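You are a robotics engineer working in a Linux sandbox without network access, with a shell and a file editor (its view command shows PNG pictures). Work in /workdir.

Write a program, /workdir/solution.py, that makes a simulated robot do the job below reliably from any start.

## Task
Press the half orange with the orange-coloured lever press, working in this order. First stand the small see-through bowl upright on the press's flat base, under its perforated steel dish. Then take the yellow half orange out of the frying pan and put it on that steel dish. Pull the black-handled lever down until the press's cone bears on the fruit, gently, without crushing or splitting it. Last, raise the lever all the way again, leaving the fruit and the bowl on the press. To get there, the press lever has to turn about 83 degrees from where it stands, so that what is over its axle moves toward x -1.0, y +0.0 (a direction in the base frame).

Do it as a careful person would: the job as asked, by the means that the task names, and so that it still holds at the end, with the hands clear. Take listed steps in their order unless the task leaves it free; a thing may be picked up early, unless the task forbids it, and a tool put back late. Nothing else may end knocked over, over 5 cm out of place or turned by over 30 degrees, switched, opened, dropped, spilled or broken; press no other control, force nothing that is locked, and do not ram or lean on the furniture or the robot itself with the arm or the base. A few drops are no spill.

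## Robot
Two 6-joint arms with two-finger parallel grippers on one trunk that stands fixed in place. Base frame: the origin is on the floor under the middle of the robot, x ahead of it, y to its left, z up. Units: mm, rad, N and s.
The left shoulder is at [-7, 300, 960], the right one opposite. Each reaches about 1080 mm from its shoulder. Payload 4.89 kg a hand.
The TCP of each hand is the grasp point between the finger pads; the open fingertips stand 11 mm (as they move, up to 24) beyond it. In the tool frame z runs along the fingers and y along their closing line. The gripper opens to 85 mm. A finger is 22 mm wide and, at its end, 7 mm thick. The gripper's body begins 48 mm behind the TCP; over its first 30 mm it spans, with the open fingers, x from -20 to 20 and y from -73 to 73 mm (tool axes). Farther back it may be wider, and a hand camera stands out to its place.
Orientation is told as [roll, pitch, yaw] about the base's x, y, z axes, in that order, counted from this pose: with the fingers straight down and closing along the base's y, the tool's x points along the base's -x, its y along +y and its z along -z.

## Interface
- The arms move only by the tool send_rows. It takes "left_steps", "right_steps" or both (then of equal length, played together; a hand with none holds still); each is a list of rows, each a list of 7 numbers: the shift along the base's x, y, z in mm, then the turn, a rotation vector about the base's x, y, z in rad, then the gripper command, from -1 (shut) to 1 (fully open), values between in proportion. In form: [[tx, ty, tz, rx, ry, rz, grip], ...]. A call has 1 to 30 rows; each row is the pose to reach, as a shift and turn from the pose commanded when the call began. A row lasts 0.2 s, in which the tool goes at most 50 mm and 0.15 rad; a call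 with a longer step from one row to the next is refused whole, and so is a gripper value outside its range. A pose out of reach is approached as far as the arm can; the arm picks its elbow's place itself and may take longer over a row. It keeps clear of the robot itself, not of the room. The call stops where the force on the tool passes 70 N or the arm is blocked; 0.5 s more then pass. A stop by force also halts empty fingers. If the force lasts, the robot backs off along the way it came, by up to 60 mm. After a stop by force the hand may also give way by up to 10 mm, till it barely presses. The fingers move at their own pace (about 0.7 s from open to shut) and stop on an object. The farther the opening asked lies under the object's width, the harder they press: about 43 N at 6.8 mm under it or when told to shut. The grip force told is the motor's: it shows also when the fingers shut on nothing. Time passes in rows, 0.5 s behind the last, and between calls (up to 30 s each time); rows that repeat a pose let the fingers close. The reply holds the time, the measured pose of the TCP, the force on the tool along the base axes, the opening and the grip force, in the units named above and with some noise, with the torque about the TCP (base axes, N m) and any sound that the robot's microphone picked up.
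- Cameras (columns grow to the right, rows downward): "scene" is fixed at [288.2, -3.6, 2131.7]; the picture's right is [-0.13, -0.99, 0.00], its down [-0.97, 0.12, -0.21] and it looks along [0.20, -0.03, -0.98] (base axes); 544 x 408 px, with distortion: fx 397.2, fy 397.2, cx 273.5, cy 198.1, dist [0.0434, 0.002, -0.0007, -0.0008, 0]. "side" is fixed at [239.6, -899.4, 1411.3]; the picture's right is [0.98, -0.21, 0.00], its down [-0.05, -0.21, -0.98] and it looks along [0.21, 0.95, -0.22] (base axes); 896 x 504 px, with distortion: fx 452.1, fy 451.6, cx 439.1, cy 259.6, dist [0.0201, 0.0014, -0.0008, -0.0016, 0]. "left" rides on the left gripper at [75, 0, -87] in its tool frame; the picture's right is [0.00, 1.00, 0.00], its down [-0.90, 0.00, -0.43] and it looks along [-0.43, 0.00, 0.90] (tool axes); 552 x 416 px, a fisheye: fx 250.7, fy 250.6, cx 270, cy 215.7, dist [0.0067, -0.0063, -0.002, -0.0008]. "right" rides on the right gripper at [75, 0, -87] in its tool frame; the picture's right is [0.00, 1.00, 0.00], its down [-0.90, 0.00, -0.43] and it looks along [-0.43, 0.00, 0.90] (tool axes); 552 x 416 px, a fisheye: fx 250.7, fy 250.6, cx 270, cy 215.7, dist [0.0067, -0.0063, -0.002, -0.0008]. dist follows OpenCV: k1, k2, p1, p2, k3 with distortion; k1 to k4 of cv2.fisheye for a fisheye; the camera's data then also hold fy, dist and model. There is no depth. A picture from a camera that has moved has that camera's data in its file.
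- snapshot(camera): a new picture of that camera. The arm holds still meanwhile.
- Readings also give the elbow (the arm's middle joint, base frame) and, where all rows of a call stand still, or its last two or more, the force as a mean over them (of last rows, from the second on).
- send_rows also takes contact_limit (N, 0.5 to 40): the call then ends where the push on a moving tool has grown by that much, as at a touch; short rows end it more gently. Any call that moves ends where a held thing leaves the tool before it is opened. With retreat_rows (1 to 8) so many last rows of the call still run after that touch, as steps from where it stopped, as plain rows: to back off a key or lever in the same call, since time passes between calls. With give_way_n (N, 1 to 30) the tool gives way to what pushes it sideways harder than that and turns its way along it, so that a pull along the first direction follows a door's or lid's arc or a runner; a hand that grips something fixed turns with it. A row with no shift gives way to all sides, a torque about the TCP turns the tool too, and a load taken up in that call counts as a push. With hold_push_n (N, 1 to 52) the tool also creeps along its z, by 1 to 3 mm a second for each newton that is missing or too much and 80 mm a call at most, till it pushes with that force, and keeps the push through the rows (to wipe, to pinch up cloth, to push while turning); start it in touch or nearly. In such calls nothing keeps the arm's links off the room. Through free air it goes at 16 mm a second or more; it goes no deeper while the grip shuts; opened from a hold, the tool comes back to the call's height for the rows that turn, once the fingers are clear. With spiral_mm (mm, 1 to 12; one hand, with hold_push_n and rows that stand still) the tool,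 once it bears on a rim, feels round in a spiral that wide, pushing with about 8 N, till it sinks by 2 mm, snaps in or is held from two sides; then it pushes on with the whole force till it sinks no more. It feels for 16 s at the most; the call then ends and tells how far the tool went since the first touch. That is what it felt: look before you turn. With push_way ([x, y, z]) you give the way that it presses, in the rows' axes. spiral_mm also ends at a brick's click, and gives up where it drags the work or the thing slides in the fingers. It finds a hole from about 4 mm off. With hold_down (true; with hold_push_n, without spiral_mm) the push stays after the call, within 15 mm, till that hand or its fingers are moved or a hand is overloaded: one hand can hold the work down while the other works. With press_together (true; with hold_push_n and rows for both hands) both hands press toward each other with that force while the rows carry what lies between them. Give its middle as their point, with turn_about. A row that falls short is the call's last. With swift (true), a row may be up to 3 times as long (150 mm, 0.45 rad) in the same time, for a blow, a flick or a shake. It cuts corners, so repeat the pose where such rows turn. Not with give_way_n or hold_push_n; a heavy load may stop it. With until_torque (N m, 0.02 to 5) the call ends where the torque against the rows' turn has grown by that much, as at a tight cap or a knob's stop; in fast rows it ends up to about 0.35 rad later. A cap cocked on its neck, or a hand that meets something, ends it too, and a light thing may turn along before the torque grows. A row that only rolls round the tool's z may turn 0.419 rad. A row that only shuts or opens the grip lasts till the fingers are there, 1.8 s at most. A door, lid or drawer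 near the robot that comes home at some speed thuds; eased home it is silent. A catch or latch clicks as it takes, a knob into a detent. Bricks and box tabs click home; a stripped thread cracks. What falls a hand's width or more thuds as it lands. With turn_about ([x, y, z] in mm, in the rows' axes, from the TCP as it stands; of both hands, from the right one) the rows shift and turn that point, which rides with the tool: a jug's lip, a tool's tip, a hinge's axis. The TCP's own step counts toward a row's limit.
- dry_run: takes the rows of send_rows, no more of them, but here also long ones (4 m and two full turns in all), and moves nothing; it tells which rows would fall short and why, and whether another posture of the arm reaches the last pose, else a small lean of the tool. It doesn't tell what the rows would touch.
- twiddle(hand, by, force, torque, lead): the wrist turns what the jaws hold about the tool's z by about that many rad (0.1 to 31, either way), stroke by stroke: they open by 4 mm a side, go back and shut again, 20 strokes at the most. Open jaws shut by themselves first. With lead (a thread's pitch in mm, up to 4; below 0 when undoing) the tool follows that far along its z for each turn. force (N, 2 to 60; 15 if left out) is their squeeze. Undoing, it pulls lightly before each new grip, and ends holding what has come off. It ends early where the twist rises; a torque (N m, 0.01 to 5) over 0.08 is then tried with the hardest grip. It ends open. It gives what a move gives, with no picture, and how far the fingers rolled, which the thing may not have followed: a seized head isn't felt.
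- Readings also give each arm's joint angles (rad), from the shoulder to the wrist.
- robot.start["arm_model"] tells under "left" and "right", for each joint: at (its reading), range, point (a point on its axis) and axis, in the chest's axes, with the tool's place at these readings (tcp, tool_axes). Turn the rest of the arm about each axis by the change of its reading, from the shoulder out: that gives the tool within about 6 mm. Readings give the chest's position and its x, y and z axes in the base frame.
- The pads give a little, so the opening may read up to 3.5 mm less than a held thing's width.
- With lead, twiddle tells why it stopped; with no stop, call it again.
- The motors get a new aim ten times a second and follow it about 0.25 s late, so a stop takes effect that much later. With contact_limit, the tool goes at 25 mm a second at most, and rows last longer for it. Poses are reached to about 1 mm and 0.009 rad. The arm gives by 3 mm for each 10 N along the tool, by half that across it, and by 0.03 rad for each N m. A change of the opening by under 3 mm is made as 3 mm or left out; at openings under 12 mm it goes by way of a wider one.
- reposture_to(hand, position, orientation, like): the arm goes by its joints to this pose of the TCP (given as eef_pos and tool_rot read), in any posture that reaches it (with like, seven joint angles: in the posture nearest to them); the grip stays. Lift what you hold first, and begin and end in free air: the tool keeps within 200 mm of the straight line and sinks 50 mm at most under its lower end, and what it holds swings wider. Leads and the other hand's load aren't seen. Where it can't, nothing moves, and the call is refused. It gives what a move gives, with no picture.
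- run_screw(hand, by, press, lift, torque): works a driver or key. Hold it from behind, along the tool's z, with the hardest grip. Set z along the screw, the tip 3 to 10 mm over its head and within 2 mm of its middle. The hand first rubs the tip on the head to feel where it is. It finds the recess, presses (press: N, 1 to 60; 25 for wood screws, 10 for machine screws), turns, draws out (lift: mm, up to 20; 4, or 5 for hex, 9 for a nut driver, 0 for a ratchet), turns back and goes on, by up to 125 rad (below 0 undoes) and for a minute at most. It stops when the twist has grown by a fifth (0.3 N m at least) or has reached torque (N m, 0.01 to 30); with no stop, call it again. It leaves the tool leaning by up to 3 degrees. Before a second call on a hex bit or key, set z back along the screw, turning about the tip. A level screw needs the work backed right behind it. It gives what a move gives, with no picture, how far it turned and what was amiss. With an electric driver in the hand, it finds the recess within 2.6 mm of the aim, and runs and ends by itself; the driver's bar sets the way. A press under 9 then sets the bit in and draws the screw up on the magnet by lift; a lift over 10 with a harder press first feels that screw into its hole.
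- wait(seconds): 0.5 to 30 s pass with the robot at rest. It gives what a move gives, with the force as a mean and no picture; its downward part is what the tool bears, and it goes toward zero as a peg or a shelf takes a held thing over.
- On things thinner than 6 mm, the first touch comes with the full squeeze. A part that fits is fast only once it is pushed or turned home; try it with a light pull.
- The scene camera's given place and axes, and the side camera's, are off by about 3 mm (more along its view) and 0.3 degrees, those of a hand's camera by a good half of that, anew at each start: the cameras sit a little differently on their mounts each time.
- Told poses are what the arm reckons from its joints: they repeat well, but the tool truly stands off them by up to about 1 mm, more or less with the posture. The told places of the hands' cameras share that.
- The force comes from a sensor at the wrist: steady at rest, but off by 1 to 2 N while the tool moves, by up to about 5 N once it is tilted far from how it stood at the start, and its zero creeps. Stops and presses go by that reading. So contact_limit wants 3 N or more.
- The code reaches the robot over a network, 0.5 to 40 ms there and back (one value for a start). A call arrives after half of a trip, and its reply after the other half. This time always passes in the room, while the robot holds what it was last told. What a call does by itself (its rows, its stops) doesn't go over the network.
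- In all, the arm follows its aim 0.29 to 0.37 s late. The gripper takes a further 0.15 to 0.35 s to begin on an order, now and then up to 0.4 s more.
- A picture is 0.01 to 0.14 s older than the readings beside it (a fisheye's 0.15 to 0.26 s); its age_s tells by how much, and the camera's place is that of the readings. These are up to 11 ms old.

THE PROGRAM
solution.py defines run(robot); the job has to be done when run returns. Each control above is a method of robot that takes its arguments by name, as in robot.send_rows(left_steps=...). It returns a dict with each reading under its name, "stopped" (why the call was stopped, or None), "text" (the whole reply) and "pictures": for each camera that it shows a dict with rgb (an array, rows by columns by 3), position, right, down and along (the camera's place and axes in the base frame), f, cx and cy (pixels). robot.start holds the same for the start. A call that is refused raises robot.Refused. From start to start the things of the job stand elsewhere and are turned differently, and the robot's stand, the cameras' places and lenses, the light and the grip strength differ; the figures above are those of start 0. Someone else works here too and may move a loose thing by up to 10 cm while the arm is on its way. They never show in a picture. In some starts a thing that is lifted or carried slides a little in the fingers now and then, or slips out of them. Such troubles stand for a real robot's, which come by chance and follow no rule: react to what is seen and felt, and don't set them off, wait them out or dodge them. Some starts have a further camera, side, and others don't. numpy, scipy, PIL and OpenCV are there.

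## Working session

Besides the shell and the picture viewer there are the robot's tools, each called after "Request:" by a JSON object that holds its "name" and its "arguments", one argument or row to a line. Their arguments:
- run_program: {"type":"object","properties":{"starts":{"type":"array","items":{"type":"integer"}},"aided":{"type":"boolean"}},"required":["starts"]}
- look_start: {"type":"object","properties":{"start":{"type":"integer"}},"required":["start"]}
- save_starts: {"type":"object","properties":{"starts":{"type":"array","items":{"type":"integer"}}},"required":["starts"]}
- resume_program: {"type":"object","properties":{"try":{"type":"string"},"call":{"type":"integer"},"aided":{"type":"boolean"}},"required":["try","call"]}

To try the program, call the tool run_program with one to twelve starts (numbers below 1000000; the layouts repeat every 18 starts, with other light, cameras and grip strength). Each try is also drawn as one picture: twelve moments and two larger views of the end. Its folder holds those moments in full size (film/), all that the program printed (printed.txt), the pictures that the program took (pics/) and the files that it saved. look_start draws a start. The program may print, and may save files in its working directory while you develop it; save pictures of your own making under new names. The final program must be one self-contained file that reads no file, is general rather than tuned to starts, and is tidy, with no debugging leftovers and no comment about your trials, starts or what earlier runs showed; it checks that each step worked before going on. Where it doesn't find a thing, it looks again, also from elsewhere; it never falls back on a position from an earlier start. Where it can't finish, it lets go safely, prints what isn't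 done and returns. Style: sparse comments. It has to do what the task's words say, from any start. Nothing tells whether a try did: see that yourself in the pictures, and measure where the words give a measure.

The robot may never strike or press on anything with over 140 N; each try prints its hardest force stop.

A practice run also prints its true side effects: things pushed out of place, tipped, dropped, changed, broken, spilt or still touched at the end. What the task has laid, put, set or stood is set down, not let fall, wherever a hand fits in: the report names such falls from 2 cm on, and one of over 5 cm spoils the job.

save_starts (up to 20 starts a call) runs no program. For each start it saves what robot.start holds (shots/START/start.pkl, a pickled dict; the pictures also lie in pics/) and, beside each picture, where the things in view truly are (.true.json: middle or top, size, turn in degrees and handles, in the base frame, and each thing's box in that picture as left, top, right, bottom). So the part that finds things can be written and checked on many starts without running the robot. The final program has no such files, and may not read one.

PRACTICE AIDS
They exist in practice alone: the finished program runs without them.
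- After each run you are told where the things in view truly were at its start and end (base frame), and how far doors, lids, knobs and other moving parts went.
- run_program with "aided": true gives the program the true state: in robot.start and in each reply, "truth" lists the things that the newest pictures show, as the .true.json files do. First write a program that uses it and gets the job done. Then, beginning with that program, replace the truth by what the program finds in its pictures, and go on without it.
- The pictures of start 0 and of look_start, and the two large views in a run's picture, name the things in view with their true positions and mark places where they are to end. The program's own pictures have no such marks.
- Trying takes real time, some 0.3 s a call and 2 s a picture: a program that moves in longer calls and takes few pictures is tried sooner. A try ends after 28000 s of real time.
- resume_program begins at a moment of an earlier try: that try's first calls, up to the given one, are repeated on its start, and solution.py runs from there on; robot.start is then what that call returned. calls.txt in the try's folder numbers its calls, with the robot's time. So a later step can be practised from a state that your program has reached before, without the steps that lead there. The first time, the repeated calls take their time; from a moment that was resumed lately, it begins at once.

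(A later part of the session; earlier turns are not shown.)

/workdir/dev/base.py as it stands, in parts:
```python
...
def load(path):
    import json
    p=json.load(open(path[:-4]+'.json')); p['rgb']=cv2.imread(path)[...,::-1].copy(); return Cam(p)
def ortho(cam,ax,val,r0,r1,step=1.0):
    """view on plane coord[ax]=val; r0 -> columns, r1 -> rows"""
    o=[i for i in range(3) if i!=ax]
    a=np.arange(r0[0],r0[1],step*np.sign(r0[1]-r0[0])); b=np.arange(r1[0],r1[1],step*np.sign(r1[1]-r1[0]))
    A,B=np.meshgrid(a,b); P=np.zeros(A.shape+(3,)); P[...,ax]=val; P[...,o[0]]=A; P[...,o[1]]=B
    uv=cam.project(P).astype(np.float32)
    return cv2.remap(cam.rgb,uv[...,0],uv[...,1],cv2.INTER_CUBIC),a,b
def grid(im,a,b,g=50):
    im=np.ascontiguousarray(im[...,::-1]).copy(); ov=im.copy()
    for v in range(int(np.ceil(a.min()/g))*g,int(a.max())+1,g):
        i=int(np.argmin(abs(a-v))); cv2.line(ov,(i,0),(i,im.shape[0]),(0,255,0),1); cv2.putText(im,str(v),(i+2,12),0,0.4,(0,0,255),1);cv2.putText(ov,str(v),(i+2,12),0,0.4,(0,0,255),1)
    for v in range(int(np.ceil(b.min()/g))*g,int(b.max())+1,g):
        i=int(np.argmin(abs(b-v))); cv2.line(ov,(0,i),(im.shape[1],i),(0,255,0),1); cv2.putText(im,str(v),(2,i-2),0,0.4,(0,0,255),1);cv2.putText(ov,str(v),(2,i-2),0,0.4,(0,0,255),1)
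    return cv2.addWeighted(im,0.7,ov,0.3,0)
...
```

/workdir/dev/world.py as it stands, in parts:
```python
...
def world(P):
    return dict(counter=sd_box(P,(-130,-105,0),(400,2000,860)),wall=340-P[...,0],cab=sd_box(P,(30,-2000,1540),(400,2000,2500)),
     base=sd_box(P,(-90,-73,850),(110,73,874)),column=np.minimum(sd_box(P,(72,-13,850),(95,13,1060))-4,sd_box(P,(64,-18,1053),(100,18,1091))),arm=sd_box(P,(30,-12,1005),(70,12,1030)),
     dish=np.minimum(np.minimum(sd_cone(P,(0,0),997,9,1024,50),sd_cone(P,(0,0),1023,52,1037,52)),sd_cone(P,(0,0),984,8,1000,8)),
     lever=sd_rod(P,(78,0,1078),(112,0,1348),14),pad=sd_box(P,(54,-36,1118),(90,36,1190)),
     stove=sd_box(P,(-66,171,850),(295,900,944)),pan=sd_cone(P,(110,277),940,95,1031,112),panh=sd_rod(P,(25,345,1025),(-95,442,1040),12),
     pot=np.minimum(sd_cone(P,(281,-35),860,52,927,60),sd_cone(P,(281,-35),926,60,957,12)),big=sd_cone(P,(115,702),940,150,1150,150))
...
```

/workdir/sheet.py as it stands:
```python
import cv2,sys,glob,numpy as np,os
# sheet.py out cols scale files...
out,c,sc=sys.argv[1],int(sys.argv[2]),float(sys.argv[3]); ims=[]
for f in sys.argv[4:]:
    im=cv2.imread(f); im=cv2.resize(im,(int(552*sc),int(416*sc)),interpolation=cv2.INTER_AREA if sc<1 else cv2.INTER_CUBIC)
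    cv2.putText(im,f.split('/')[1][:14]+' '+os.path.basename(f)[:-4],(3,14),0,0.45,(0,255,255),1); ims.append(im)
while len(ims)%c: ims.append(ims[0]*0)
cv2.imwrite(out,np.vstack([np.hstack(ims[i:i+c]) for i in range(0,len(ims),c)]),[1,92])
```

```bash
cd /workdir; head -42 runs/008_start0/printed.txt | sed 's/  */ /g' | cut -c1-150
```

```text
STOP left ): the force on the tool changed
w 21.9 [ 110. 275.1 1007. ] w 64.4 11.2 F [1.09, 0.24, 2.07] [-0.04, 0.08, 0.0] or [110.0, 275.0, 1005.0, 0] lev 95.0
d 23.5 [ 109.5 275.2 1068.8] w 64.4 10.1 F [-0.1, -0.1, -1.4] [-0.01, -0.02, -0.02] or [110.0, 275.0, 1067.0, 0] lev 95.0
e 29.0 [ -0.3 -0.2 1065.5] w 64.4 10.2 F [0.47, 0.07, -0.85] [-0.07, 0.06, -0.01] or [0.0, 0.0, 1064.0, 0] lev 95.0
e 29.0 [ -0.3 -0.2 1065.5] w 64.4 10.2 F [0.47, 0.07, -0.85] [-0.07, 0.06, -0.01] or [0.0, 0.0, 1064.0, 0] lev 95.0
STOP left ): the force on the tool changed
f 33.4 [ 0.2 -0.6 1050.1] w 64.4 10.2 F [0.0, -0.1, 0.7] [-0.04, 0.02, 0.01] or [0.0, 0.0, 1048.0, 0] lev 95.0
g 35.5 [ 0.1 -0.5 1050.3] w 76.0 0.1 F [-0.36, 0.91, -0.06] [-0.06, 0.01, 0.03] or [0.0, 0.0, 1048.0, 0] lev 95.0
h 37.5 [ -49.8 0. 1130.4] w 76.0 0.1 F [0.1, 0.3, 0.1] [-0.04, 0.01, -0.02] or [0.0, 0.0, 1048.0, 0] lev 95.0
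h 37.5 [ -49.8 0. 1130.4] w 76.0 0.1 F [0.1, 0.3, 0.1] [-0.04, 0.01, -0.02] or [0.0, 0.0, 1048.0, 0] lev 95.0
L80.0 50.8 [ 47.6 -2.3 1304.9] w 34.0 0.2 F [-0.68, 2.29, 0.01] [-0.14, -0.02, 0.07] or [0.0, 0.0, 1048.0, 0] lev 81.4
L65.0 53.5 [ -10.8 -3. 1290.8] w 34.0 0.1 F [-1.32, 2.53, 0.4] [-0.06, -0.01, 0.14] or [0.0, 0.0, 1048.0, 0] lev 66.3
L50.0 56.1 [ -62.6 -2.9 1260.3] w 34.0 0.5 F [-1.35, 2.72, 0.11] [-0.02, 0.05, -0.01] or [0.0, 0.0, 1048.0, 0] lev 49.4
L35.0 58.6 [-105.6 -2.4 1218.9] w 34.0 1.1 F [-1.43, 2.7, -0.2] [0.02, 0.1, -0.05] or [0.0, 0.0, 1048.0, 0] lev 34.4
L20.0 61.1 [-135.9 -2.6 1167.5] w 34.0 0.8 F [-1.83, 2.93, -0.12] [0.11, 0.17, -0.01] or [0.0, 0.0, 1048.0, 0] lev 19.3
L17.0 63.6 [-139.4 -3.1 1156.1] w 34.0 0.9 F [-1.9, 2.84, 0.54] [0.18, 0.18, -0.03] or [0.0, 0.0, 1048.0, 0] lev 16.4
L16.5 65.4 [-140.6 -2.8 1154.3] w 34.0 0.6 F [-0.72, 2.68, -0.13] [0.16, 0.13, -0.02] or [0.0, 0.0, 1048.0, 0] lev 15.9
L16.0 66.9 [-141.4 -2.3 1152.2] w 34.4 1.5 F [-1.86, 1.72, -0.47] [0.12, 0.19, -0.02] or [0.0, 0.0, 1048.0, 0] lev 15.3
L15.5 68.4 [-141.6 -2.4 1151.1] w 34.0 0.9 F [-1.73, 2.96, 0.42] [0.19, 0.16, -0.02] or [0.0, 0.0, 1048.0, 0] lev 15.1
L15.0 70.1 [-142.6 -2.9 1148.2] w 34.0 0.8 F [-1.4, 3.27, 0.48] [0.19, 0.17, -0.05] or [0.0, 0.0, 1048.0, 0] lev 14.3
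L14.5 71.7 [-142.9 -3.1 1147.1] w 34.0 0.5 F [-1.42, 2.97, 0.29] [0.18, 0.14, -0.08] or [0.0, 0.0, 1048.0, 0] lev 14.0
L14.0 73.4 [-144. -3. 1144.7] w 34.0 1.4 F [-0.94, 2.53, 0.49] [0.2, 0.16, -0.06] or [0.0, 0.0, 1048.0, 0] lev 13.3
L13.5 74.9 [-144.2 -2. 1143.1] w 34.0 0.7 F [-1.66, 2.2, -0.01] [0.18, 0.15, -0.04] or [0.0, 0.0, 1048.0, 0] lev 13.0
L13.0 76.6 [-144.5 -3.1 1141.3] w 34.0 0.8 F [-1.29, 3.6, -0.03] [0.22, 0.16, -0.02] or [0.0, 0.0, 1048.0, 0] lev 12.5
L12.5 78.3 [-145.7 -3. 1138.9] w 34.0 0.8 F [-1.03, 3.11, -0.17] [0.22, 0.16, 0.01] or [0.0, 0.0, 1048.0, 0] lev 11.8
L12.0 79.9 [-146. -2.3 1137.7] w 34.0 0.9 F [-1.66, 2.54, 0.02] [0.17, 0.16, -0.04] or [0.0, 0.0, 1048.0, 0] lev 11.5
L11.5 81.6 [-146.6 -2.3 1134.8] w 34.0 1.0 F [-1.04, 3.24, -0.11] [0.14, 0.15, -0.07] or [0.0, 0.0, 1048.0, 0] lev 10.8
L11.0 83.1 [-146.6 -3.3 1133.6] w 34.0 0.3 F [-1.14, 3.52, 0.92] [0.22, 0.16, -0.03] or [0.0, 0.0, 1048.0, 0] lev 10.5
L10.5 84.9 [-147.7 -2.1 1131.7] w 34.0 0.0 F [-0.77, 3.36, 1.5] [0.23, 0.17, -0.02] or [0.0, 0.0, 1048.0, 0] lev 10.2
L10.0 86.6 [-147.5 -3.2 1129.6] w 34.0 0.0 F [-0.95, 3.22, 1.17] [0.19, 0.12, 0.0] or [0.0, 0.0, 1048.0, 0] lev 10.2
L9.5 88.3 [-148.4 -2.8 1127.5] w 34.0 0.2 F [-0.89, 3.39, 1.28] [0.19, 0.14, -0.01] or [0.0, 0.0, 1048.0, 0] lev 10.2
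L9.0 89.8 [-148.2 -2.8 1125.7] w 34.0 0.2 F [-0.76, 3.35, 1.5] [0.22, 0.17, -0.05] or [0.0, 0.0, 1048.0, 0] lev 10.2
L8.5 91.6 [-149.5 -2.2 1124.4] w 34.4 1.7 F [0.69, 3.32, 4.08] [0.19, 0.17, -0.01] or [0.0, 0.0, 1048.0, 0] lev 9.9
L8.0 93.3 [-149.7 -2.2 1122.9] w 34.4 1.9 F [-1.2, 3.11, 6.84] [0.21, 0.2, -0.01] or [0.0, 0.0, 1048.0, 0] lev 9.6
L7.5 95.0 [-150. -2.6 1121. ] w 34.7 3.9 F [-0.45, 5.44, 10.42] [0.24, 0.26, -0.02] or [0.0, 0.0, 1048.0, 0] lev 9.1
L7.0 96.7 [-150.5 -2.7 1119. ] w 35.6 7.2 F [-0.06, 5.48, 15.85] [0.33, 0.33, -0.05] or [0.0, 0.0, 1047.0, 0] lev 8.7
L6.5 98.5 [-150.5 -2.5 1117.8] w 36.0 8.4 F [0.22, 5.27, 19.02] [0.31, 0.37, -0.03] or [-1.0, 0.0, 1047.0, 0] lev 8.4
L6.0 100.2 [-150.5 -2.8 1116.1] w 36.4 11.8 F [1.46, 4.5, 24.9] [0.33, 0.44, -0.07] or [-1.0, 0.0, 1047.0, 0] lev 8.1
U20 102.7 [-135.8 -3.6 1158.2] w 34.4 1.7 F [-1.11, 1.88, -2.2] [0.11, 0.13, 0.02] or [-1.0, 0.0, 1048.0, 0] lev 17.1
U35 105.5 [-105.1 -2.8 1219.2] w 34.4 1.0 F [-2.16, 1.73, -1.84] [0.03, 0.1, -0.03] or [-1.0, 0.0, 1048.0, 0] lev 34.5
U50 108.0 [ -62.6 -2.3 1261. ] w 34.0 1.4 F [-2.3, 1.32, -1.43] [-0.04, 0.06, 0.06] or [-1.0, 0.0, 1048.0, 0] lev 49.5
U65 110.5 [ -10.9 -2.9 1290.4] w 34.0 1.1 F [-2.95, 1.19, -0.48] [-0.07, 0.05, 0.17] or [-1.0, 0.0, 1048.0, 0] lev 64.4
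```

```bash
cd /workdir
cd dev; python3 -c "
from base import *
import json,glob
ims=[]
for s in (0,2,5,9):
    c=load(f'../shots/{s}/pics/000_scene.png'); D=[t for t in json.load(open(f'../shots/{s}/pics/000_scene.true.json'))['things'] if t['name']=='press dish'][0]['top']
    im,a,b=ortho(c,2,1540,(D[0]-150,D[0]+250),(D[1]+600,D[1]-250),1.3); ims.append(grid(im,a-D[0],b-D[1],50)[:650,:305])
cv2.imwrite('../v/a.png',np.hstack(ims))
"
```

```text
(no output)
```

View /workdir/v/a.png

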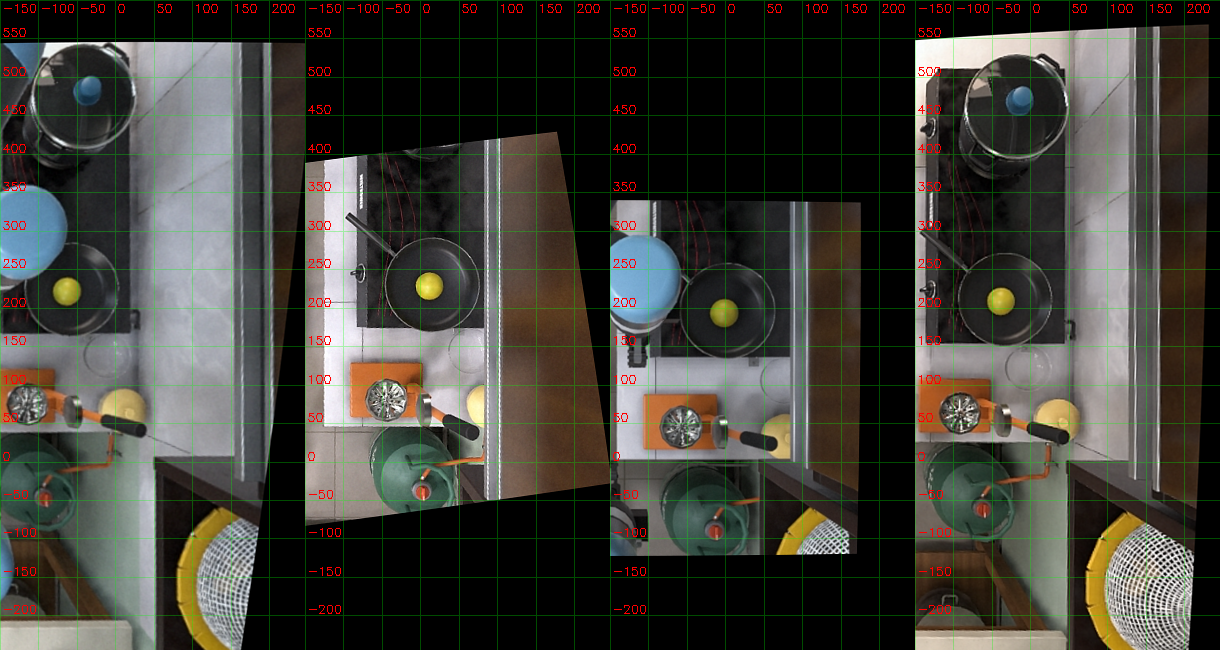

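```bash
cd /workdir; ls; ls dev runs; cat mk.sh; cat dev/base.py
```

```text
dev
mk.sh
pics
runs
sheet.py
shots
solution.py
start0
summ.py
v
dev:
base.py
ex1.py
ex2.py
ex3.py
ex4.py
kin.py
s1.py
s2.py
s3.py
s4.py
s5.py
world.py

runs:
002_start0
003_start14
004_start0
005_start0
006_start4
007_start0
008_start0
#!/bin/bash
cat dev/base.py dev/$1.py > solution.py
import numpy as np, cv2, pickle
from scipy.spatial.transform import Rotation as Rot
R0=np.diag([-1.,1,-1])
def unit(v):
    v=np.asarray(v,float); return v/np.linalg.norm(v)
def rv(v): return Rot.from_rotvec(np.asarray(v,float)).as_matrix()
def tool_R(rpy): return Rot.from_euler('xyz',rpy).as_matrix()@R0
def frame(z,x):
    z=unit(z); x=np.asarray(x,float); x=unit(x-z*(x@z)); return np.column_stack([x,np.cross(z,x),z])
class Cam:
    def __init__(s,p):
        s.rgb=p.get('rgb'); s.pos=np.array(p['position'],float)
        M=np.array([p['right'],p['down'],p['along']],float); u,_,vt=np.linalg.svd(M); s.M=u@vt
        s.fx=p['f']; s.fy=p.get('fy',p['f']); s.cx=p['cx']; s.cy=p['cy']
        s.k=np.zeros(5); d=np.ravel(p.get('dist',[])); s.k[:len(d)]=d; s.fish=p.get('model')=='fisheye'
    def project(s,P):
        Q=(np.asarray(P,float)-s.pos)@s.M.T; x,y,z=Q[...,0],Q[...,1],Q[...,2]; k=s.k
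        if s.fish:
            r=np.hypot(x,y)+1e-9; t=np.arctan2(r,z); t2=t*t
            g=t*(1+t2*(k[0]+t2*(k[1]+t2*(k[2]+t2*k[3]))))/r; u,v=x*g,y*g
        else:
            z=np.maximum(z,1e-3); x=x/z; y=y/z; r2=x*x+y*y; g=1+r2*(k[0]+r2*(k[1]+r2*k[4]))
            u=x*g+2*k[2]*x*y+k[3]*(r2+2*x*x); v=y*g+k[2]*(r2+2*y*y)+2*k[3]*x*y
        return np.stack([u*s.fx+s.cx,v*s.fy+s.cy],-1)
    def ray(s,uv):
        uv=np.asarray(uv,float); u=(uv[...,0]-s.cx)/s.fx; v=(uv[...,1]-s.cy)/s.fy; k=s.k
        if s.fish:
            rd=np.hypot(u,v)+1e-9; t=rd.copy()
            for _ in range(12):
                t2=t*t; t=rd/(1+t2*(k[0]+t2*(k[1]+t2*(k[2]+t2*k[3]))))
            d=np.stack([u/rd*np.sin(t),v/rd*np.sin(t),np.cos(t)],-1)
        else:
            x,y=u,v
            for _ in range(12):
                r2=x*x+y*y; g=1+r2*(k[0]+r2*(k[1]+r2*k[4]))
                x,y=(u-2*k[2]*x*y-k[3]*(r2+2*x*x))/g,(v-k[2]*(r2+2*y*y)-2*k[3]*x*y)/g
            d=np.stack([x,y,np.ones_like(x)],-1); d/=np.linalg.norm(d,axis=-1,keepdims=True)
        return d@s.M
    def on_plane(s,uv,val,ax=2):
        d=s.ray(uv); return s.pos+d*((val-s.pos[ax])/d[...,ax])[...,None]
def load(path):
    import json
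    p=json.load(open(path[:-4]+'.json')); p['rgb']=cv2.imread(path)[...,::-1].copy(); return Cam(p)
def ortho(cam,ax,val,r0,r1,step=1.0):
    """view on plane coord[ax]=val; r0 -> columns, r1 -> rows"""
    o=[i for i in range(3) if i!=ax]
    a=np.arange(r0[0],r0[1],step*np.sign(r0[1]-r0[0])); b=np.arange(r1[0],r1[1],step*np.sign(r1[1]-r1[0]))
    A,B=np.meshgrid(a,b); P=np.zeros(A.shape+(3,)); P[...,ax]=val; P[...,o[0]]=A; P[...,o[1]]=B
    uv=cam.project(P).astype(np.float32)
    return cv2.remap(cam.rgb,uv[...,0],uv[...,1],cv2.INTER_CUBIC),a,b
def grid(im,a,b,g=50):
    im=np.ascontiguousarray(im[...,::-1]).copy(); ov=im.copy()
    for v in range(int(np.ceil(a.min()/g))*g,int(a.max())+1,g):
        i=int(np.argmin(abs(a-v))); cv2.line(ov,(i,0),(i,im.shape[0]),(0,255,0),1); cv2.putText(im,str(v),(i+2,12),0,0.4,(0,0,255),1);cv2.putText(ov,str(v),(i+2,12),0,0.4,(0,0,255),1)
    for v in range(int(np.ceil(b.min()/g))*g,int(b.max())+1,g):
        i=int(np.argmin(abs(b-v))); cv2.line(ov,(0,i),(im.shape[1],i),(0,255,0),1); cv2.putText(im,str(v),(2,i-2),0,0.4,(0,0,255),1);cv2.putText(ov,str(v),(2,i-2),0,0.4,(0,0,255),1)
    return cv2.addWeighted(im,0.7,ov,0.3,0)
class Bot:
    def __init__(s,robot):
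        s.robot=robot; s.last=robot.start
        s.grip={h:robot.start[h+'_width']/42.5-1 for h in('left','right')}
        s.grip={h:float(np.clip(g,-1,1)) for h,g in s.grip.items()}
    def pose(s,h): return np.array(s.last[h+'_eef_pos'],float),tool_R(s.last[h+'_tool_rot'])
    def go(s,h,p=None,R=None,w=None,step=40,turn=0.13,hold=0,**kw):
        p0,Ra=s.pose(h); p=p0 if p is None else np.asarray(p,float); R=Ra if R is None else R
        if w is not None: s.grip[h]=float(np.clip(w/42.5-1,-1,1))
        d=p-p0; r=Rot.from_matrix(R@Ra.T).as_rotvec()
        n=max(1,int(np.ceil(max(np.linalg.norm(d)/step,np.linalg.norm(r)/turn))))
        ts=[(i+1)/n for i in range(n)]+[1]*hold; t0=0
        while ts:
            c,ts=ts[:30],ts[30:]
            rows=[[*map(float,d*(t-t0)),*map(float,r*(t-t0)),s.grip[h]] for t in c]; t0=c[-1]
            s.last=s.robot.send_rows(**{h+'_steps':rows},**kw)
            if s.last['stopped']: print('STOP',h,s.last['stopped'][28:60]); break
        return s.last
    def snap(s,c):
        r=s.robot.snapshot(camera=c); return Cam(r['pictures'][c])
```

```bash
cd /workdir; cat dev/kin.py dev/world.py dev/s2.py dev/s3.py dev/s5.py
```

```text
from base import *
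UP=np.array([0.,0,1])
def nrm(v): return v/np.linalg.norm(v,axis=-1,keepdims=True)
class Arm:
    def __init__(s,start,h):
        m=start['arm_model'][h]; pt=np.array(m['point'])+start['chest position']; ax=np.array(m['axis'])
        s.base=pt[0]; a=ax[1]; flat=lambda v:np.linalg.norm(v-a*(v@a))
        s.off=(pt[5]-pt[0])@a; s.fore_off=(pt[4]-pt[0])@a; s.l1=flat(pt[3]-pt[1]); s.l2=flat(pt[4]-pt[3])
        s.l3=(pt[6]-pt[5])@ax[5]; s.l3=abs(s.l3); tcp=np.array(m['tcp'])+start['chest position']; s.l4=(tcp-pt[5])@np.array(m['tool_axes'][2]); s.h=h
    def solve(s,p,R):
        z=R[...,2]; wc=p-s.l4*z; w=wc-s.base; rho=np.hypot(w[...,0],w[...,1])
        psi=np.arctan2(w[...,1],w[...,0])-np.arcsin(np.clip(s.off/rho,-1,1)); o=0*psi
        f=np.stack([np.cos(psi),np.sin(psi),o],-1); a=np.stack([-np.sin(psi),np.cos(psi),o],-1)
        v=np.cross(z,a); sw=np.linalg.norm(v,axis=-1); v=v/sw[...,None]
        w2=wc-s.l3*v; h=((w2-s.base)*f).sum(-1); u=w2[...,2]-s.base[2]; d=np.hypot(h,u)
        q1=np.arctan2(h,u)-np.arccos(np.clip((d*d+s.l1**2-s.l2**2)/(2*d*s.l1),-1,1))
        q2=np.arccos(np.clip((d*d-s.l1**2-s.l2**2)/(2*s.l1*s.l2),-1,1))
        el=s.base+s.l1*(f*np.sin(q1)[...,None]+UP*np.cos(q1)[...,None])+a*s.fore_off
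        w1=w2+a*(s.fore_off-s.off)
        q3=q1+q2-np.arctan2(-v[...,2],(v*f).sum(-1)); sg=np.sign(s.off)
        q4=np.arccos(np.clip(sg*(z*a).sum(-1),-1,1))
        q5=sg*np.arctan2((v*R[...,1]).sum(-1),-(v*R[...,0]).sum(-1))
        return dict(q=np.stack([psi*sg,q1,q2,q3,q4,q5],-1),slack=s.l1+s.l2-d,rho=rho,el=el,w1=w1,w2=w2,wc=wc,d=d)
from kin import *
def sd_box(P,lo,hi):
    lo=np.array(lo,float);hi=np.array(hi,float); q=np.abs(P-(lo+hi)/2)-(hi-lo)/2
    return np.linalg.norm(np.maximum(q,0),axis=-1)+np.minimum(q.max(-1),0)
def sd_cone(P,c,z0,r0,z1,r1):
    r=np.hypot(P[...,0]-c[0],P[...,1]-c[1]); z=P[...,2]
    t=np.clip(((r-r0)*(r1-r0)+(z-z0)*(z1-z0))/((r1-r0)**2+(z1-z0)**2),0,1)
    side=np.hypot(r-r0-t*(r1-r0),z-z0-t*(z1-z0))
    d=np.minimum(side,np.minimum(np.hypot(np.maximum(r-r0,0),z-z0),np.hypot(np.maximum(r-r1,0),z-z1)))
    inside=(z>z0)&(z<z1)&(r<r0+(z-z0)/(z1-z0)*(r1-r0))
    return np.where(inside,-d,d)
def sd_rod(P,a,b,r):
    a=np.array(a,float);d=np.array(b,float)-a; t=np.clip((P-a)@d/(d@d),0,1)
    return np.linalg.norm(P-a-t[...,None]*d,axis=-1)-r
def world(P):
    return dict(counter=sd_box(P,(-130,-105,0),(400,2000,860)),wall=340-P[...,0],cab=sd_box(P,(30,-2000,1540),(400,2000,2500)),
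     base=sd_box(P,(-90,-73,850),(110,73,874)),column=np.minimum(sd_box(P,(72,-13,850),(95,13,1060))-4,sd_box(P,(64,-18,1053),(100,18,1091))),arm=sd_box(P,(30,-12,1005),(70,12,1030)),
     dish=np.minimum(np.minimum(sd_cone(P,(0,0),997,9,1024,50),sd_cone(P,(0,0),1023,52,1037,52)),sd_cone(P,(0,0),984,8,1000,8)),
     lever=sd_rod(P,(78,0,1078),(112,0,1348),14),pad=sd_box(P,(54,-36,1118),(90,36,1190)),
     stove=sd_box(P,(-66,171,850),(295,900,944)),pan=sd_cone(P,(110,277),940,95,1031,112),panh=sd_rod(P,(25,345,1025),(-95,442,1040),12),
     pot=np.minimum(sd_cone(P,(281,-35),860,52,927,60),sd_cone(P,(281,-35),926,60,957,12)),big=sd_cone(P,(115,702),940,150,1150,150))
def hand_spheres(w):
    S=[];tip=24-13*(w/85)**2.5
    for s in(-1,1):
        for x in(-7,7):
            for z in(tip-4,tip-14,tip-24,tip-34): S.append((x,s*(w/2+4),z,4))
        kn=48+w*0.16
        for x in(-8,8):
            for t in np.linspace(0,1,4): S.append((x,s*((w/2+14)*(1-t)+kn*t),(tip-44)*(1-t)-(72-w*0.12)*t,10))
        S.append((0,s*35,-75,20)); S.append((0,s*12,-66,20))
    for z in range(-125,-290,-20): S.append((0,0,z,39))
    for y in(-10,10):
        S+= [(86,y*.8,-93,14),(74,y*.8,-101,14),(55,y*.5,-112,9),(-44,y*.8,-87,11),(-44,y*.8,-106,11)]
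    return np.array(S,float)
def arm_spheres(k):
    S=[]
    for a,b,r in((k['el'],k['w1'],48),(k['w1']+unit(k['w1']-k['w2'])*22,k['w2'],42),(k['w2']+unit(k['w2']-k['wc'])*22,k['wc'],41)):
        for u in np.linspace(0,1,10): S.append([*(a+u*(b-a)),r])
    return np.array(S)
def clear(p,R,w,D,arm,skip=()):
    S=hand_spheres(w); P=S[:,:3]@R.T+p; r=S[:,3]; k=arm.solve(p,R)
    A=arm_spheres(k); P=np.vstack([P,A[:,:3]]); r=np.r_[r,A[:,3]]
    W=world(P-D); o={k:(round(float((v-r).min())),int((v-r).argmin())) for k,v in W.items() if k not in skip}
    return np.round(k['q'],2).tolist(),round(k['slack']),round(k['rho']),sorted(o.items(),key=lambda t:t[1][0])[:3]
from world import *
import itertools
st=pickle.load(open('../shots/0/start.pkl','rb')); L=Arm(st,'left')
def grasp(c,al,phi,side,th=21):
    al,phi,th=np.radians([al,phi,th]); o=np.array([np.cos(al),np.sin(al),0]); t=np.cross(UP,o)
    z0=-o*np.sin(th)-UP*np.cos(th); z=z0*np.cos(phi)-t*np.sin(phi)
    x=side*(t*np.cos(phi)+z0*np.sin(phi))
    return np.array(c)+o*59-UP*6,frame(z,x)
D=np.array([540,-160,0.])
def vclear(p,R,w,skip=('counter','base','big','cab','panh'),extra=None):
    S=hand_spheres(w); P=np.einsum('nij,sj->nsi',R,S[:,:3])+p[:,None]; r=S[:,3]; k=L.solve(p,R)
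    u=np.linspace(0,1,6)[None,:,None]; A=[];ra=[]
    for a,b,rr in((k['w1']+nrm(k['w1']-k['w2'])*22,k['w2'],42),(k['w2']+nrm(k['w2']-k['wc'])*22,k['wc'],41)):
        A.append(a[:,None]+u*(b-a)[:,None]); ra+=[rr]*6
    P=np.concatenate([P]+A,1); r=np.r_[r,ra]
    W=world((P-D).astype(np.float32)); c=np.min([(v-r).min(1) for n,v in W.items() if n not in skip],0)
    q=k['q']; c[(abs(q[:,5])>3)|(q[:,4]<.3)|(q[:,4]>2.8)]=-99
    return c
if __name__=='__main__':
  bowls=[(247,111),(233,105),(223,106),(285,109),(208,105),(239,97),(265,88),(200,60),(185,100),(275,95),(180,20)]
  for th in(20,12,5):
    for side in(1,-1):
      out=[]
      for b in bowls:
        O=list(itertools.product(range(140,300,10),range(-20,31,5)))
        G=[grasp(D+[*b,907],al,phi,side,th) for al,phi in O]; p=np.array([g[0] for g in G]);R=np.array([g[1] for g in G])
        c=np.min([vclear(p-R[:,:,2]*s,R,36) for s in(0,25,50)],0); i=c.argmax(); out.append((round(c[i]),*O[i]))
      print(th,side,out)
  for side in(1,-1):
   for phi in range(-30,31,10):
    G=[grasp(D+[-8,0,921],al,phi,side,19) for al in range(130,260,10)]; p=np.array([g[0] for g in G]);R=np.array([g[1] for g in G])
    print(side,phi,np.round(vclear(p+[0,0,5],R,20)))
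from s2 import *
import sys
def bowl_pts():
    a=np.linspace(0,2*np.pi,20,endpoint=False)
    return np.vstack([np.c_[r*np.cos(a),r*np.sin(a),0*a+z] for r,z in((61,-3),(56,-30),(41,-44))])
B=bowl_pts()
def bclear(c):
    W=world((c[:,None]+B-D).astype(np.float32)); return np.min([v.min(1)-3 for n,v in W.items() if n not in('counter','big','cab')],0)
phi,side=float(sys.argv[1]),int(sys.argv[2])
for lift in(25,60,100,140,190):
  row=[]
  for x in(260,230,200,170,140,110,80,50,20,-20,-60):
    O=list(itertools.product(range(80,170,5),range(90,300,10),(10,19,28)))
    G=[grasp(D+[x,y,907+lift],al,phi,side,th) for y,al,th in O]; p=np.array([g[0] for g in G]);R=np.array([g[1] for g in G])
    c=np.minimum(vclear(p,R,8),np.repeat(bclear(np.array([D+[x,y,907+lift] for y in range(80,170,5)])),63)); i=c.argmax(); row.append((round(c[i]),*O[i]))
  print(lift,row)
from world import *
import itertools
st=pickle.load(open('../shots/0/start.pkl','rb'))
def lever(D,ang,a,b,sg,cam,r=225):
    e=np.radians(ang+2.9); u=np.array([-np.cos(e),0,np.sin(e)]); t=np.array([np.sin(e),0,np.cos(e)]); n=np.array([0,sg,0.])
    a,b=np.radians([a,b]); z=(n*np.cos(a)+t*np.sin(a))*np.cos(b)-u*np.sin(b)
    return D+[75,0,1078]+u*r,frame(z,u*cam)
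def vcl(A,p,R,D):
    S=hand_spheres(60); P=np.einsum('nij,sj->nsi',R,S[:,:3])+p[:,None]; r=S[:,3]; k=A.solve(p,R)
    u=np.linspace(0,1,6)[None,:,None]; X=[];ra=[]
    for a,b,rr in((k['el'],k['w1'],48),(k['w1']+nrm(k['w1']-k['w2'])*22,k['w2'],42),(k['w2']+nrm(k['w2']-k['wc'])*22,k['wc'],41)):
        X.append(a[:,None]+u*(b-a)[:,None]); ra+=[rr]*6
    P=np.concatenate([P]+X,1); r=np.r_[r,ra]; W=world(P-D)
    return np.min([(v-r).min() for n,v in W.items() if n not in('lever','pad')]),k
for h,sg in(('right',1),('left',-1)):
  A=Arm(st,h); res=[]
  for a0,b0,a1,b1 in itertools.product((-15,0,15,30),(0,15,25,35),(-30,-15,0,15,30),(-15,0,15,30,45)):
    m=[]
    for D in([490,-110,0],[490,-160,0],[540,-210,0],[640,-160,0],[590,-110,0]):
        D=np.array(D,float); G=[lever(D,95-s*88,a0+(a1-a0)*s,b0+(b1-b0)*s,sg,1) for s in np.linspace(0,1,10)]
        c,k=vcl(A,np.array([g[0] for g in G]),np.array([g[1] for g in G]),D); q=k['q']
        m.append([q[:,4].min(),min((q[:,3]+1.15).min(),(4.76-q[:,3]).min()),c,k['rho'].min(),k['slack'].min(),2.86-q[:,2].max(),3.05-abs(q[:,5]).max(),-np.abs(np.diff(q,axis=0)).max()])
    m=np.min(m,0); res.append((min(m[0]/.5,m[1]/.4,m[2]/50,(m[3]-134)/120,m[4]/40,m[5]/.4,2+m[7]*3),(a0,b0,a1,b1),np.round(m,2).tolist()))
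  for r in sorted(res,reverse=True)[:6]: print(h,r)
```

```bash
cd /workdir; cat dev/ex2.py dev/ex3.py dev/ex4.py; cat summ.py; python3 summ.py 0 1
```

```text
def run(robot):
    b=Bot(robot)
    def T(n,r=None): return {t['name']:t for t in (r or b.last)['truth']}.get(n)
    D=np.array(T('press dish')['top'])*[1,1,0]; B=np.array(T('clear bowl')['centre']); B[2]=907
    def rep(tag):
        r=robot.snapshot(camera='left'); t=T('clear bowl',r); L=b.last
        print(tag,L['clock'],np.round(b.pose('left')[0]-D,1),'w',L['left_width'],L['left_gripper_force'],'F',L['left_contact_force'],L['left_wrist_torque'],'bowl',t and (np.array(t['centre'])-D,t['tilt'],t['foot_top_z']))
    th=np.radians(20); z=np.array([np.sin(th),0,-np.cos(th)]); R=frame(z,[0,-1,0])
    b.go('left',D+[-100,150,1200]); b.go('left',D+[100,150,1180]); b.go('left',D+[170,140,1120],R,w=50); rep('a')
    g=B+[-61,0,0]
    b.go('left',g-z*90+[0,20,0]); rep('b')
    b.go('left',g-z*40); rep('c')
    b.go('left',g+z*0,contact_limit=6); rep('d')
    b.go('left',w=0,hold=5); rep('e')
    b.go('left',g+[0,0,30],hold=3); rep('f')
    b.go('left',g+[0,0,100],hold=3); rep('g')
    b.go('right',D+[-180,-200,1250]);b.go('right',D+[-100,-230,1150],frame([0,1,0],[0,0,1]))
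    b.go('right',D+[180,-180,1100]); b.go('right',D+[180,-120,980]);b.snap('right')
    b.go('right',D+[200,-60,1000]);b.snap('right')
    b.go('left',g+[0,0,170],hold=3); rep('h'); b.snap('right');b.snap('side');b.snap('scene')
    b.go('left',g+[0,0,20],hold=3); rep('i');b.go('left',g+[0,0,-10],contact_limit=5); rep('j')
    b.go('left',w=40,hold=4); rep('k');b.go('left',g-z*40); rep('l')
def run(robot):
    b=Bot(robot); np.set_printoptions(suppress=True,precision=1)
    def T(n,r=None): return {t['name']:t for t in (r or b.last)['truth']}.get(n)
    D=np.array(T('press dish')['top'])*[1,1,0]; O=np.array(T('orange half')['centre'])
    def rep(tag,cam='right'):
        r=robot.snapshot(camera=cam); t=T('orange half',r); l=T('press lever',r); L=b.last
        print(tag,L['clock'],b.pose('left')[0]-D,'w',L['left_width'],L['left_gripper_force'],'F',L.get('left_mean force',L['left_contact_force']),L['left_wrist_torque'],'or',t and (np.array(t['centre'])-D).tolist()+[t['tilt']],'lev',l and l['now'])
    b.go('right',D+[-180,-200,1250]);b.go('right',D+[-30,-200,1080],frame([0,1,0],[0,0,1])); b.go('right',D+[-30,-150,1030])
    R=frame([0,0,-1],[-np.cos(.87),np.sin(.87),0]); xy=O[:2]
    b.go('left',D+[-100,200,1200]); b.go('left',[*xy,1100],R); b.go('left',[*xy,1018]); b.go('left',w=71,hold=3)
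    b.go('left',[*xy,995],contact_limit=3,step=1); z0=b.pose('left')[0][2]; b.go('left',[*xy,z0+1],hold=1)
    b.go('left',w=62,hold=4); rep('w','left')
    b.go('left',[*xy,1070],step=20); rep('d','left')
    b.go('left',D+[-20,130,1070],step=25); b.go('left',D+[-15,0,1070],step=25); b.go('left',D+[0,0,1065],hold=2); rep('e');rep('e','left')
    b.go('left',D+[0,0,1040],contact_limit=3,step=1); rep('f')
    b.go('left',w=76,hold=4); rep('g')
    b.go('left',D+[0,0,1085]);b.go('left',D+[-50,0,1130]); rep('h');rep('h','left')
    def lever(ang,back=0,r=230,a=10,bb=25):
        e=np.radians(ang+2.9); u=np.array([-np.cos(e),0,np.sin(e)]); t=np.array([np.sin(e),0,np.cos(e)]); n=np.array([0,-1,0.])
        a,bb=np.radians([a,bb]); z=(n*np.cos(a)+t*np.sin(a))*np.cos(bb)-u*np.sin(bb)
        return D+[75,0,1078]+u*r-z*(back-3),frame(z,-u)
    b.go('left',D+[-60,120,1200],R0,w=70); b.go('left',*lever(95,100)); 
    b.go('left',*lever(95,30)); b.go('left',*lever(95),contact_limit=5)
    b.go('left',w=34,hold=4)
    for ang in(80,65,50,35,20): b.go('left',*lever(ang),step=10,hold=3); rep('L%.1f'%ang)
    f0=np.array(b.last['left_mean force'])
    for ang in np.arange(17,0,-.5):
        b.go('left',*lever(ang),step=2,hold=3); rep('L%.1f'%ang)
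        if b.last['left_mean force'][2]-f0[2]>20: break
    for ang in(20,35,50,65,80,95,96):
        b.go('left',*lever(ang),step=10,hold=3); rep('U%d'%ang)
    b.go('left',*lever(95),w=70,hold=3); b.go('left',*lever(95,100)); rep('end'); b.last=robot.wait(seconds=3); rep('end')
def run(robot):
    b=Bot(robot); np.set_printoptions(suppress=True,precision=1)
    def T(n,r=None): return {t['name']:t for t in (r or b.last)['truth']}.get(n)
    D=np.array(T('press dish')['top'])*[1,1,0]; O=np.array(T('orange half')['centre'])
    b.go('left',D+[-100,200,1200]); b.go('left',[O[0],O[1],1100],R0)
    def st():
        L=b.last; t=T('orange half',robot.snapshot(camera='left'))
        return '(z%.1f w%.1f f%.1f Fz%.1f o%.0f t%d)'%(b.pose('left')[0][2],L['left_width'],L['left_gripper_force'],L.get('left_mean force',L['left_contact_force'])[2],t['foot_top_z'][0],t['tilt'])
    for lean,w,dz in((0,62,0),(0,59,0),(0,50,0),(0,0,0),(0,62,2),(0,59,2),(0,0,2),(.17,61,0),(.6,61,0)):
        O=np.array(T('orange half',robot.snapshot(camera='left'))['centre'])
        R=frame([np.sin(lean),0,-np.cos(lean)],[-1,0,0]); xy=O[:2]+[-19*np.sin(lean)+(11*np.cos(lean)*-1 if lean>.3 else 0)*-0,0]
        b.go('left',[*xy,1035],R,w=85); b.go('left',[*xy,1018]); b.go('left',w=71,hold=3)
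        b.go('left',[*xy,995],contact_limit=3,step=1); z0=b.pose('left')[0][2]
        o=[st()]; b.go('left',[*xy,z0+1.5+dz],hold=2); o.append(st())
        b.go('left',w=w,hold=4); o.append(st())
        b.go('left',[*xy,z0+14],step=3,hold=1); o.append(st())
        for i in range(2): b.last=robot.wait(seconds=4); o.append(st())
        print(lean,w,dz,*o)
        b.go('left',[*xy,z0+4],step=3); b.go('left',w=85,hold=3); b.go('left',[*xy,1040])
import pickle,json,glob,sys,numpy as np
for s in map(int,sys.argv[1:]):
    d=pickle.load(open(f'shots/{s}/start.pkl','rb'))
    T={}
    for f in glob.glob(f'shots/{s}/pics/*.true.json'):
        for t in json.load(open(f))['things']: T[t['name']]=t
    print('==',s,list(d['pictures']),'L',d['left_eef_pos'],d['left_tool_rot'],'R',d['right_eef_pos'],d['right_tool_rot'],'chest',d['chest position'], np.round(d['chest axes'][0],2))
    for n,t in T.items():
        print('   ',n,{k:v for k,v in t.items() if k not in('name','box','moves','shut_open')})
== 0 ['scene', 'right', 'left', 'side'] L [377.2, 88.6, 1447.5] [0.002, 0.0, -0.002] R [331.2, -202.4, 1447.2] [0.0, 0.0, 0.0] chest [0.0, -0.1, 959.8] [1. 0. 0.]
    clear bowl {'centre': [787.0, -49.0, 883.0], 'size': [128.0, 125.0, 47.0], 'yaw': 98.0, 'tilt': 0, 'foot_top_z': [860.0, 907.0]}
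    press foot {'top': [535.0, -160.0, 874.0], 'size': [90.0, 90.0], 'yaw': -90.0}
    orange half {'centre': [650.0, 115.0, 1005.0], 'size': [68.0, 68.0, 33.0], 'yaw': 0.0, 'tilt': 0, 'foot_top_z': [989.0, 1022.0]}
    press dish {'top': [540.0, -160.0, 1032.0], 'size': [80.0, 80.0], 'yaw': -90.0}
    press lever {'centre': [627.0, -160.0, 1221.0], 'handles': [[648.0, -160.0, 1316.0]], 'axis': [0.0, 1.0, 0.0], 'pivot': [615.0, -160.0, 1078.0], 'now': 95.0}
    ginger root {'centre': [663.0, -289.0, 1574.0], 'size': [58.0, 39.0, 21.0], 'yaw': 60.0, 'tilt': 0, 'foot_top_z': [1563.0, 1584.0]}
    steel plate {'centre': [700.0, -300.0, 1570.0], 'size': [210.0, 210.0, 24.0], 'yaw': 0.0, 'tilt': 0, 'foot_top_z': [1558.0, 1582.0]}
    yellow-rimmed sieve {'centre': [700.0, -334.0, 1610.0], 'size': [283.0, 216.0, 56.0], 'yaw': -90.0, 'tilt': 0, 'foot_top_z': [1582.0, 1638.0]}
== 1 ['scene', 'right', 'left', 'side'] L [364.1, 133.3, 1447.8] [0.0, 0.0, 0.0] R [351.1, -165.4, 1447.7] [0.0, -0.002, 0.0] chest [0.0, 0.1, 960.1] [1. 0. 0.]
    clear bowl {'centre': [823.0, -5.0, 883.0], 'size': [128.0, 125.0, 47.0], 'yaw': -175.0, 'tilt': 0, 'foot_top_z': [860.0, 907.0]}
    press foot {'top': [585.0, -110.0, 874.0], 'size': [90.0, 90.0], 'yaw': -90.0}
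    orange half {'centre': [700.0, 165.0, 1005.0], 'size': [68.0, 68.0, 33.0], 'yaw': 0.0, 'tilt': 0, 'foot_top_z': [989.0, 1022.0]}
    press dish {'top': [590.0, -110.0, 1032.0], 'size': [80.0, 80.0], 'yaw': -90.0}
    press lever {'centre': [677.0, -110.0, 1221.0], 'handles': [[698.0, -110.0, 1316.0]], 'axis': [0.0, 1.0, 0.0], 'pivot': [665.0, -110.0, 1078.0], 'now': 95.0}
    steel plate {'centre': [750.0, -250.0, 1570.0], 'size': [210.0, 210.0, 24.0], 'yaw': 0.0, 'tilt': 0, 'foot_top_z': [1558.0, 1582.0]}
    yellow-rimmed sieve {'centre': [750.0, -284.0, 1610.0], 'size': [283.0, 216.0, 56.0], 'yaw': -90.0, 'tilt': 0, 'foot_top_z': [1582.0, 1638.0]}
```

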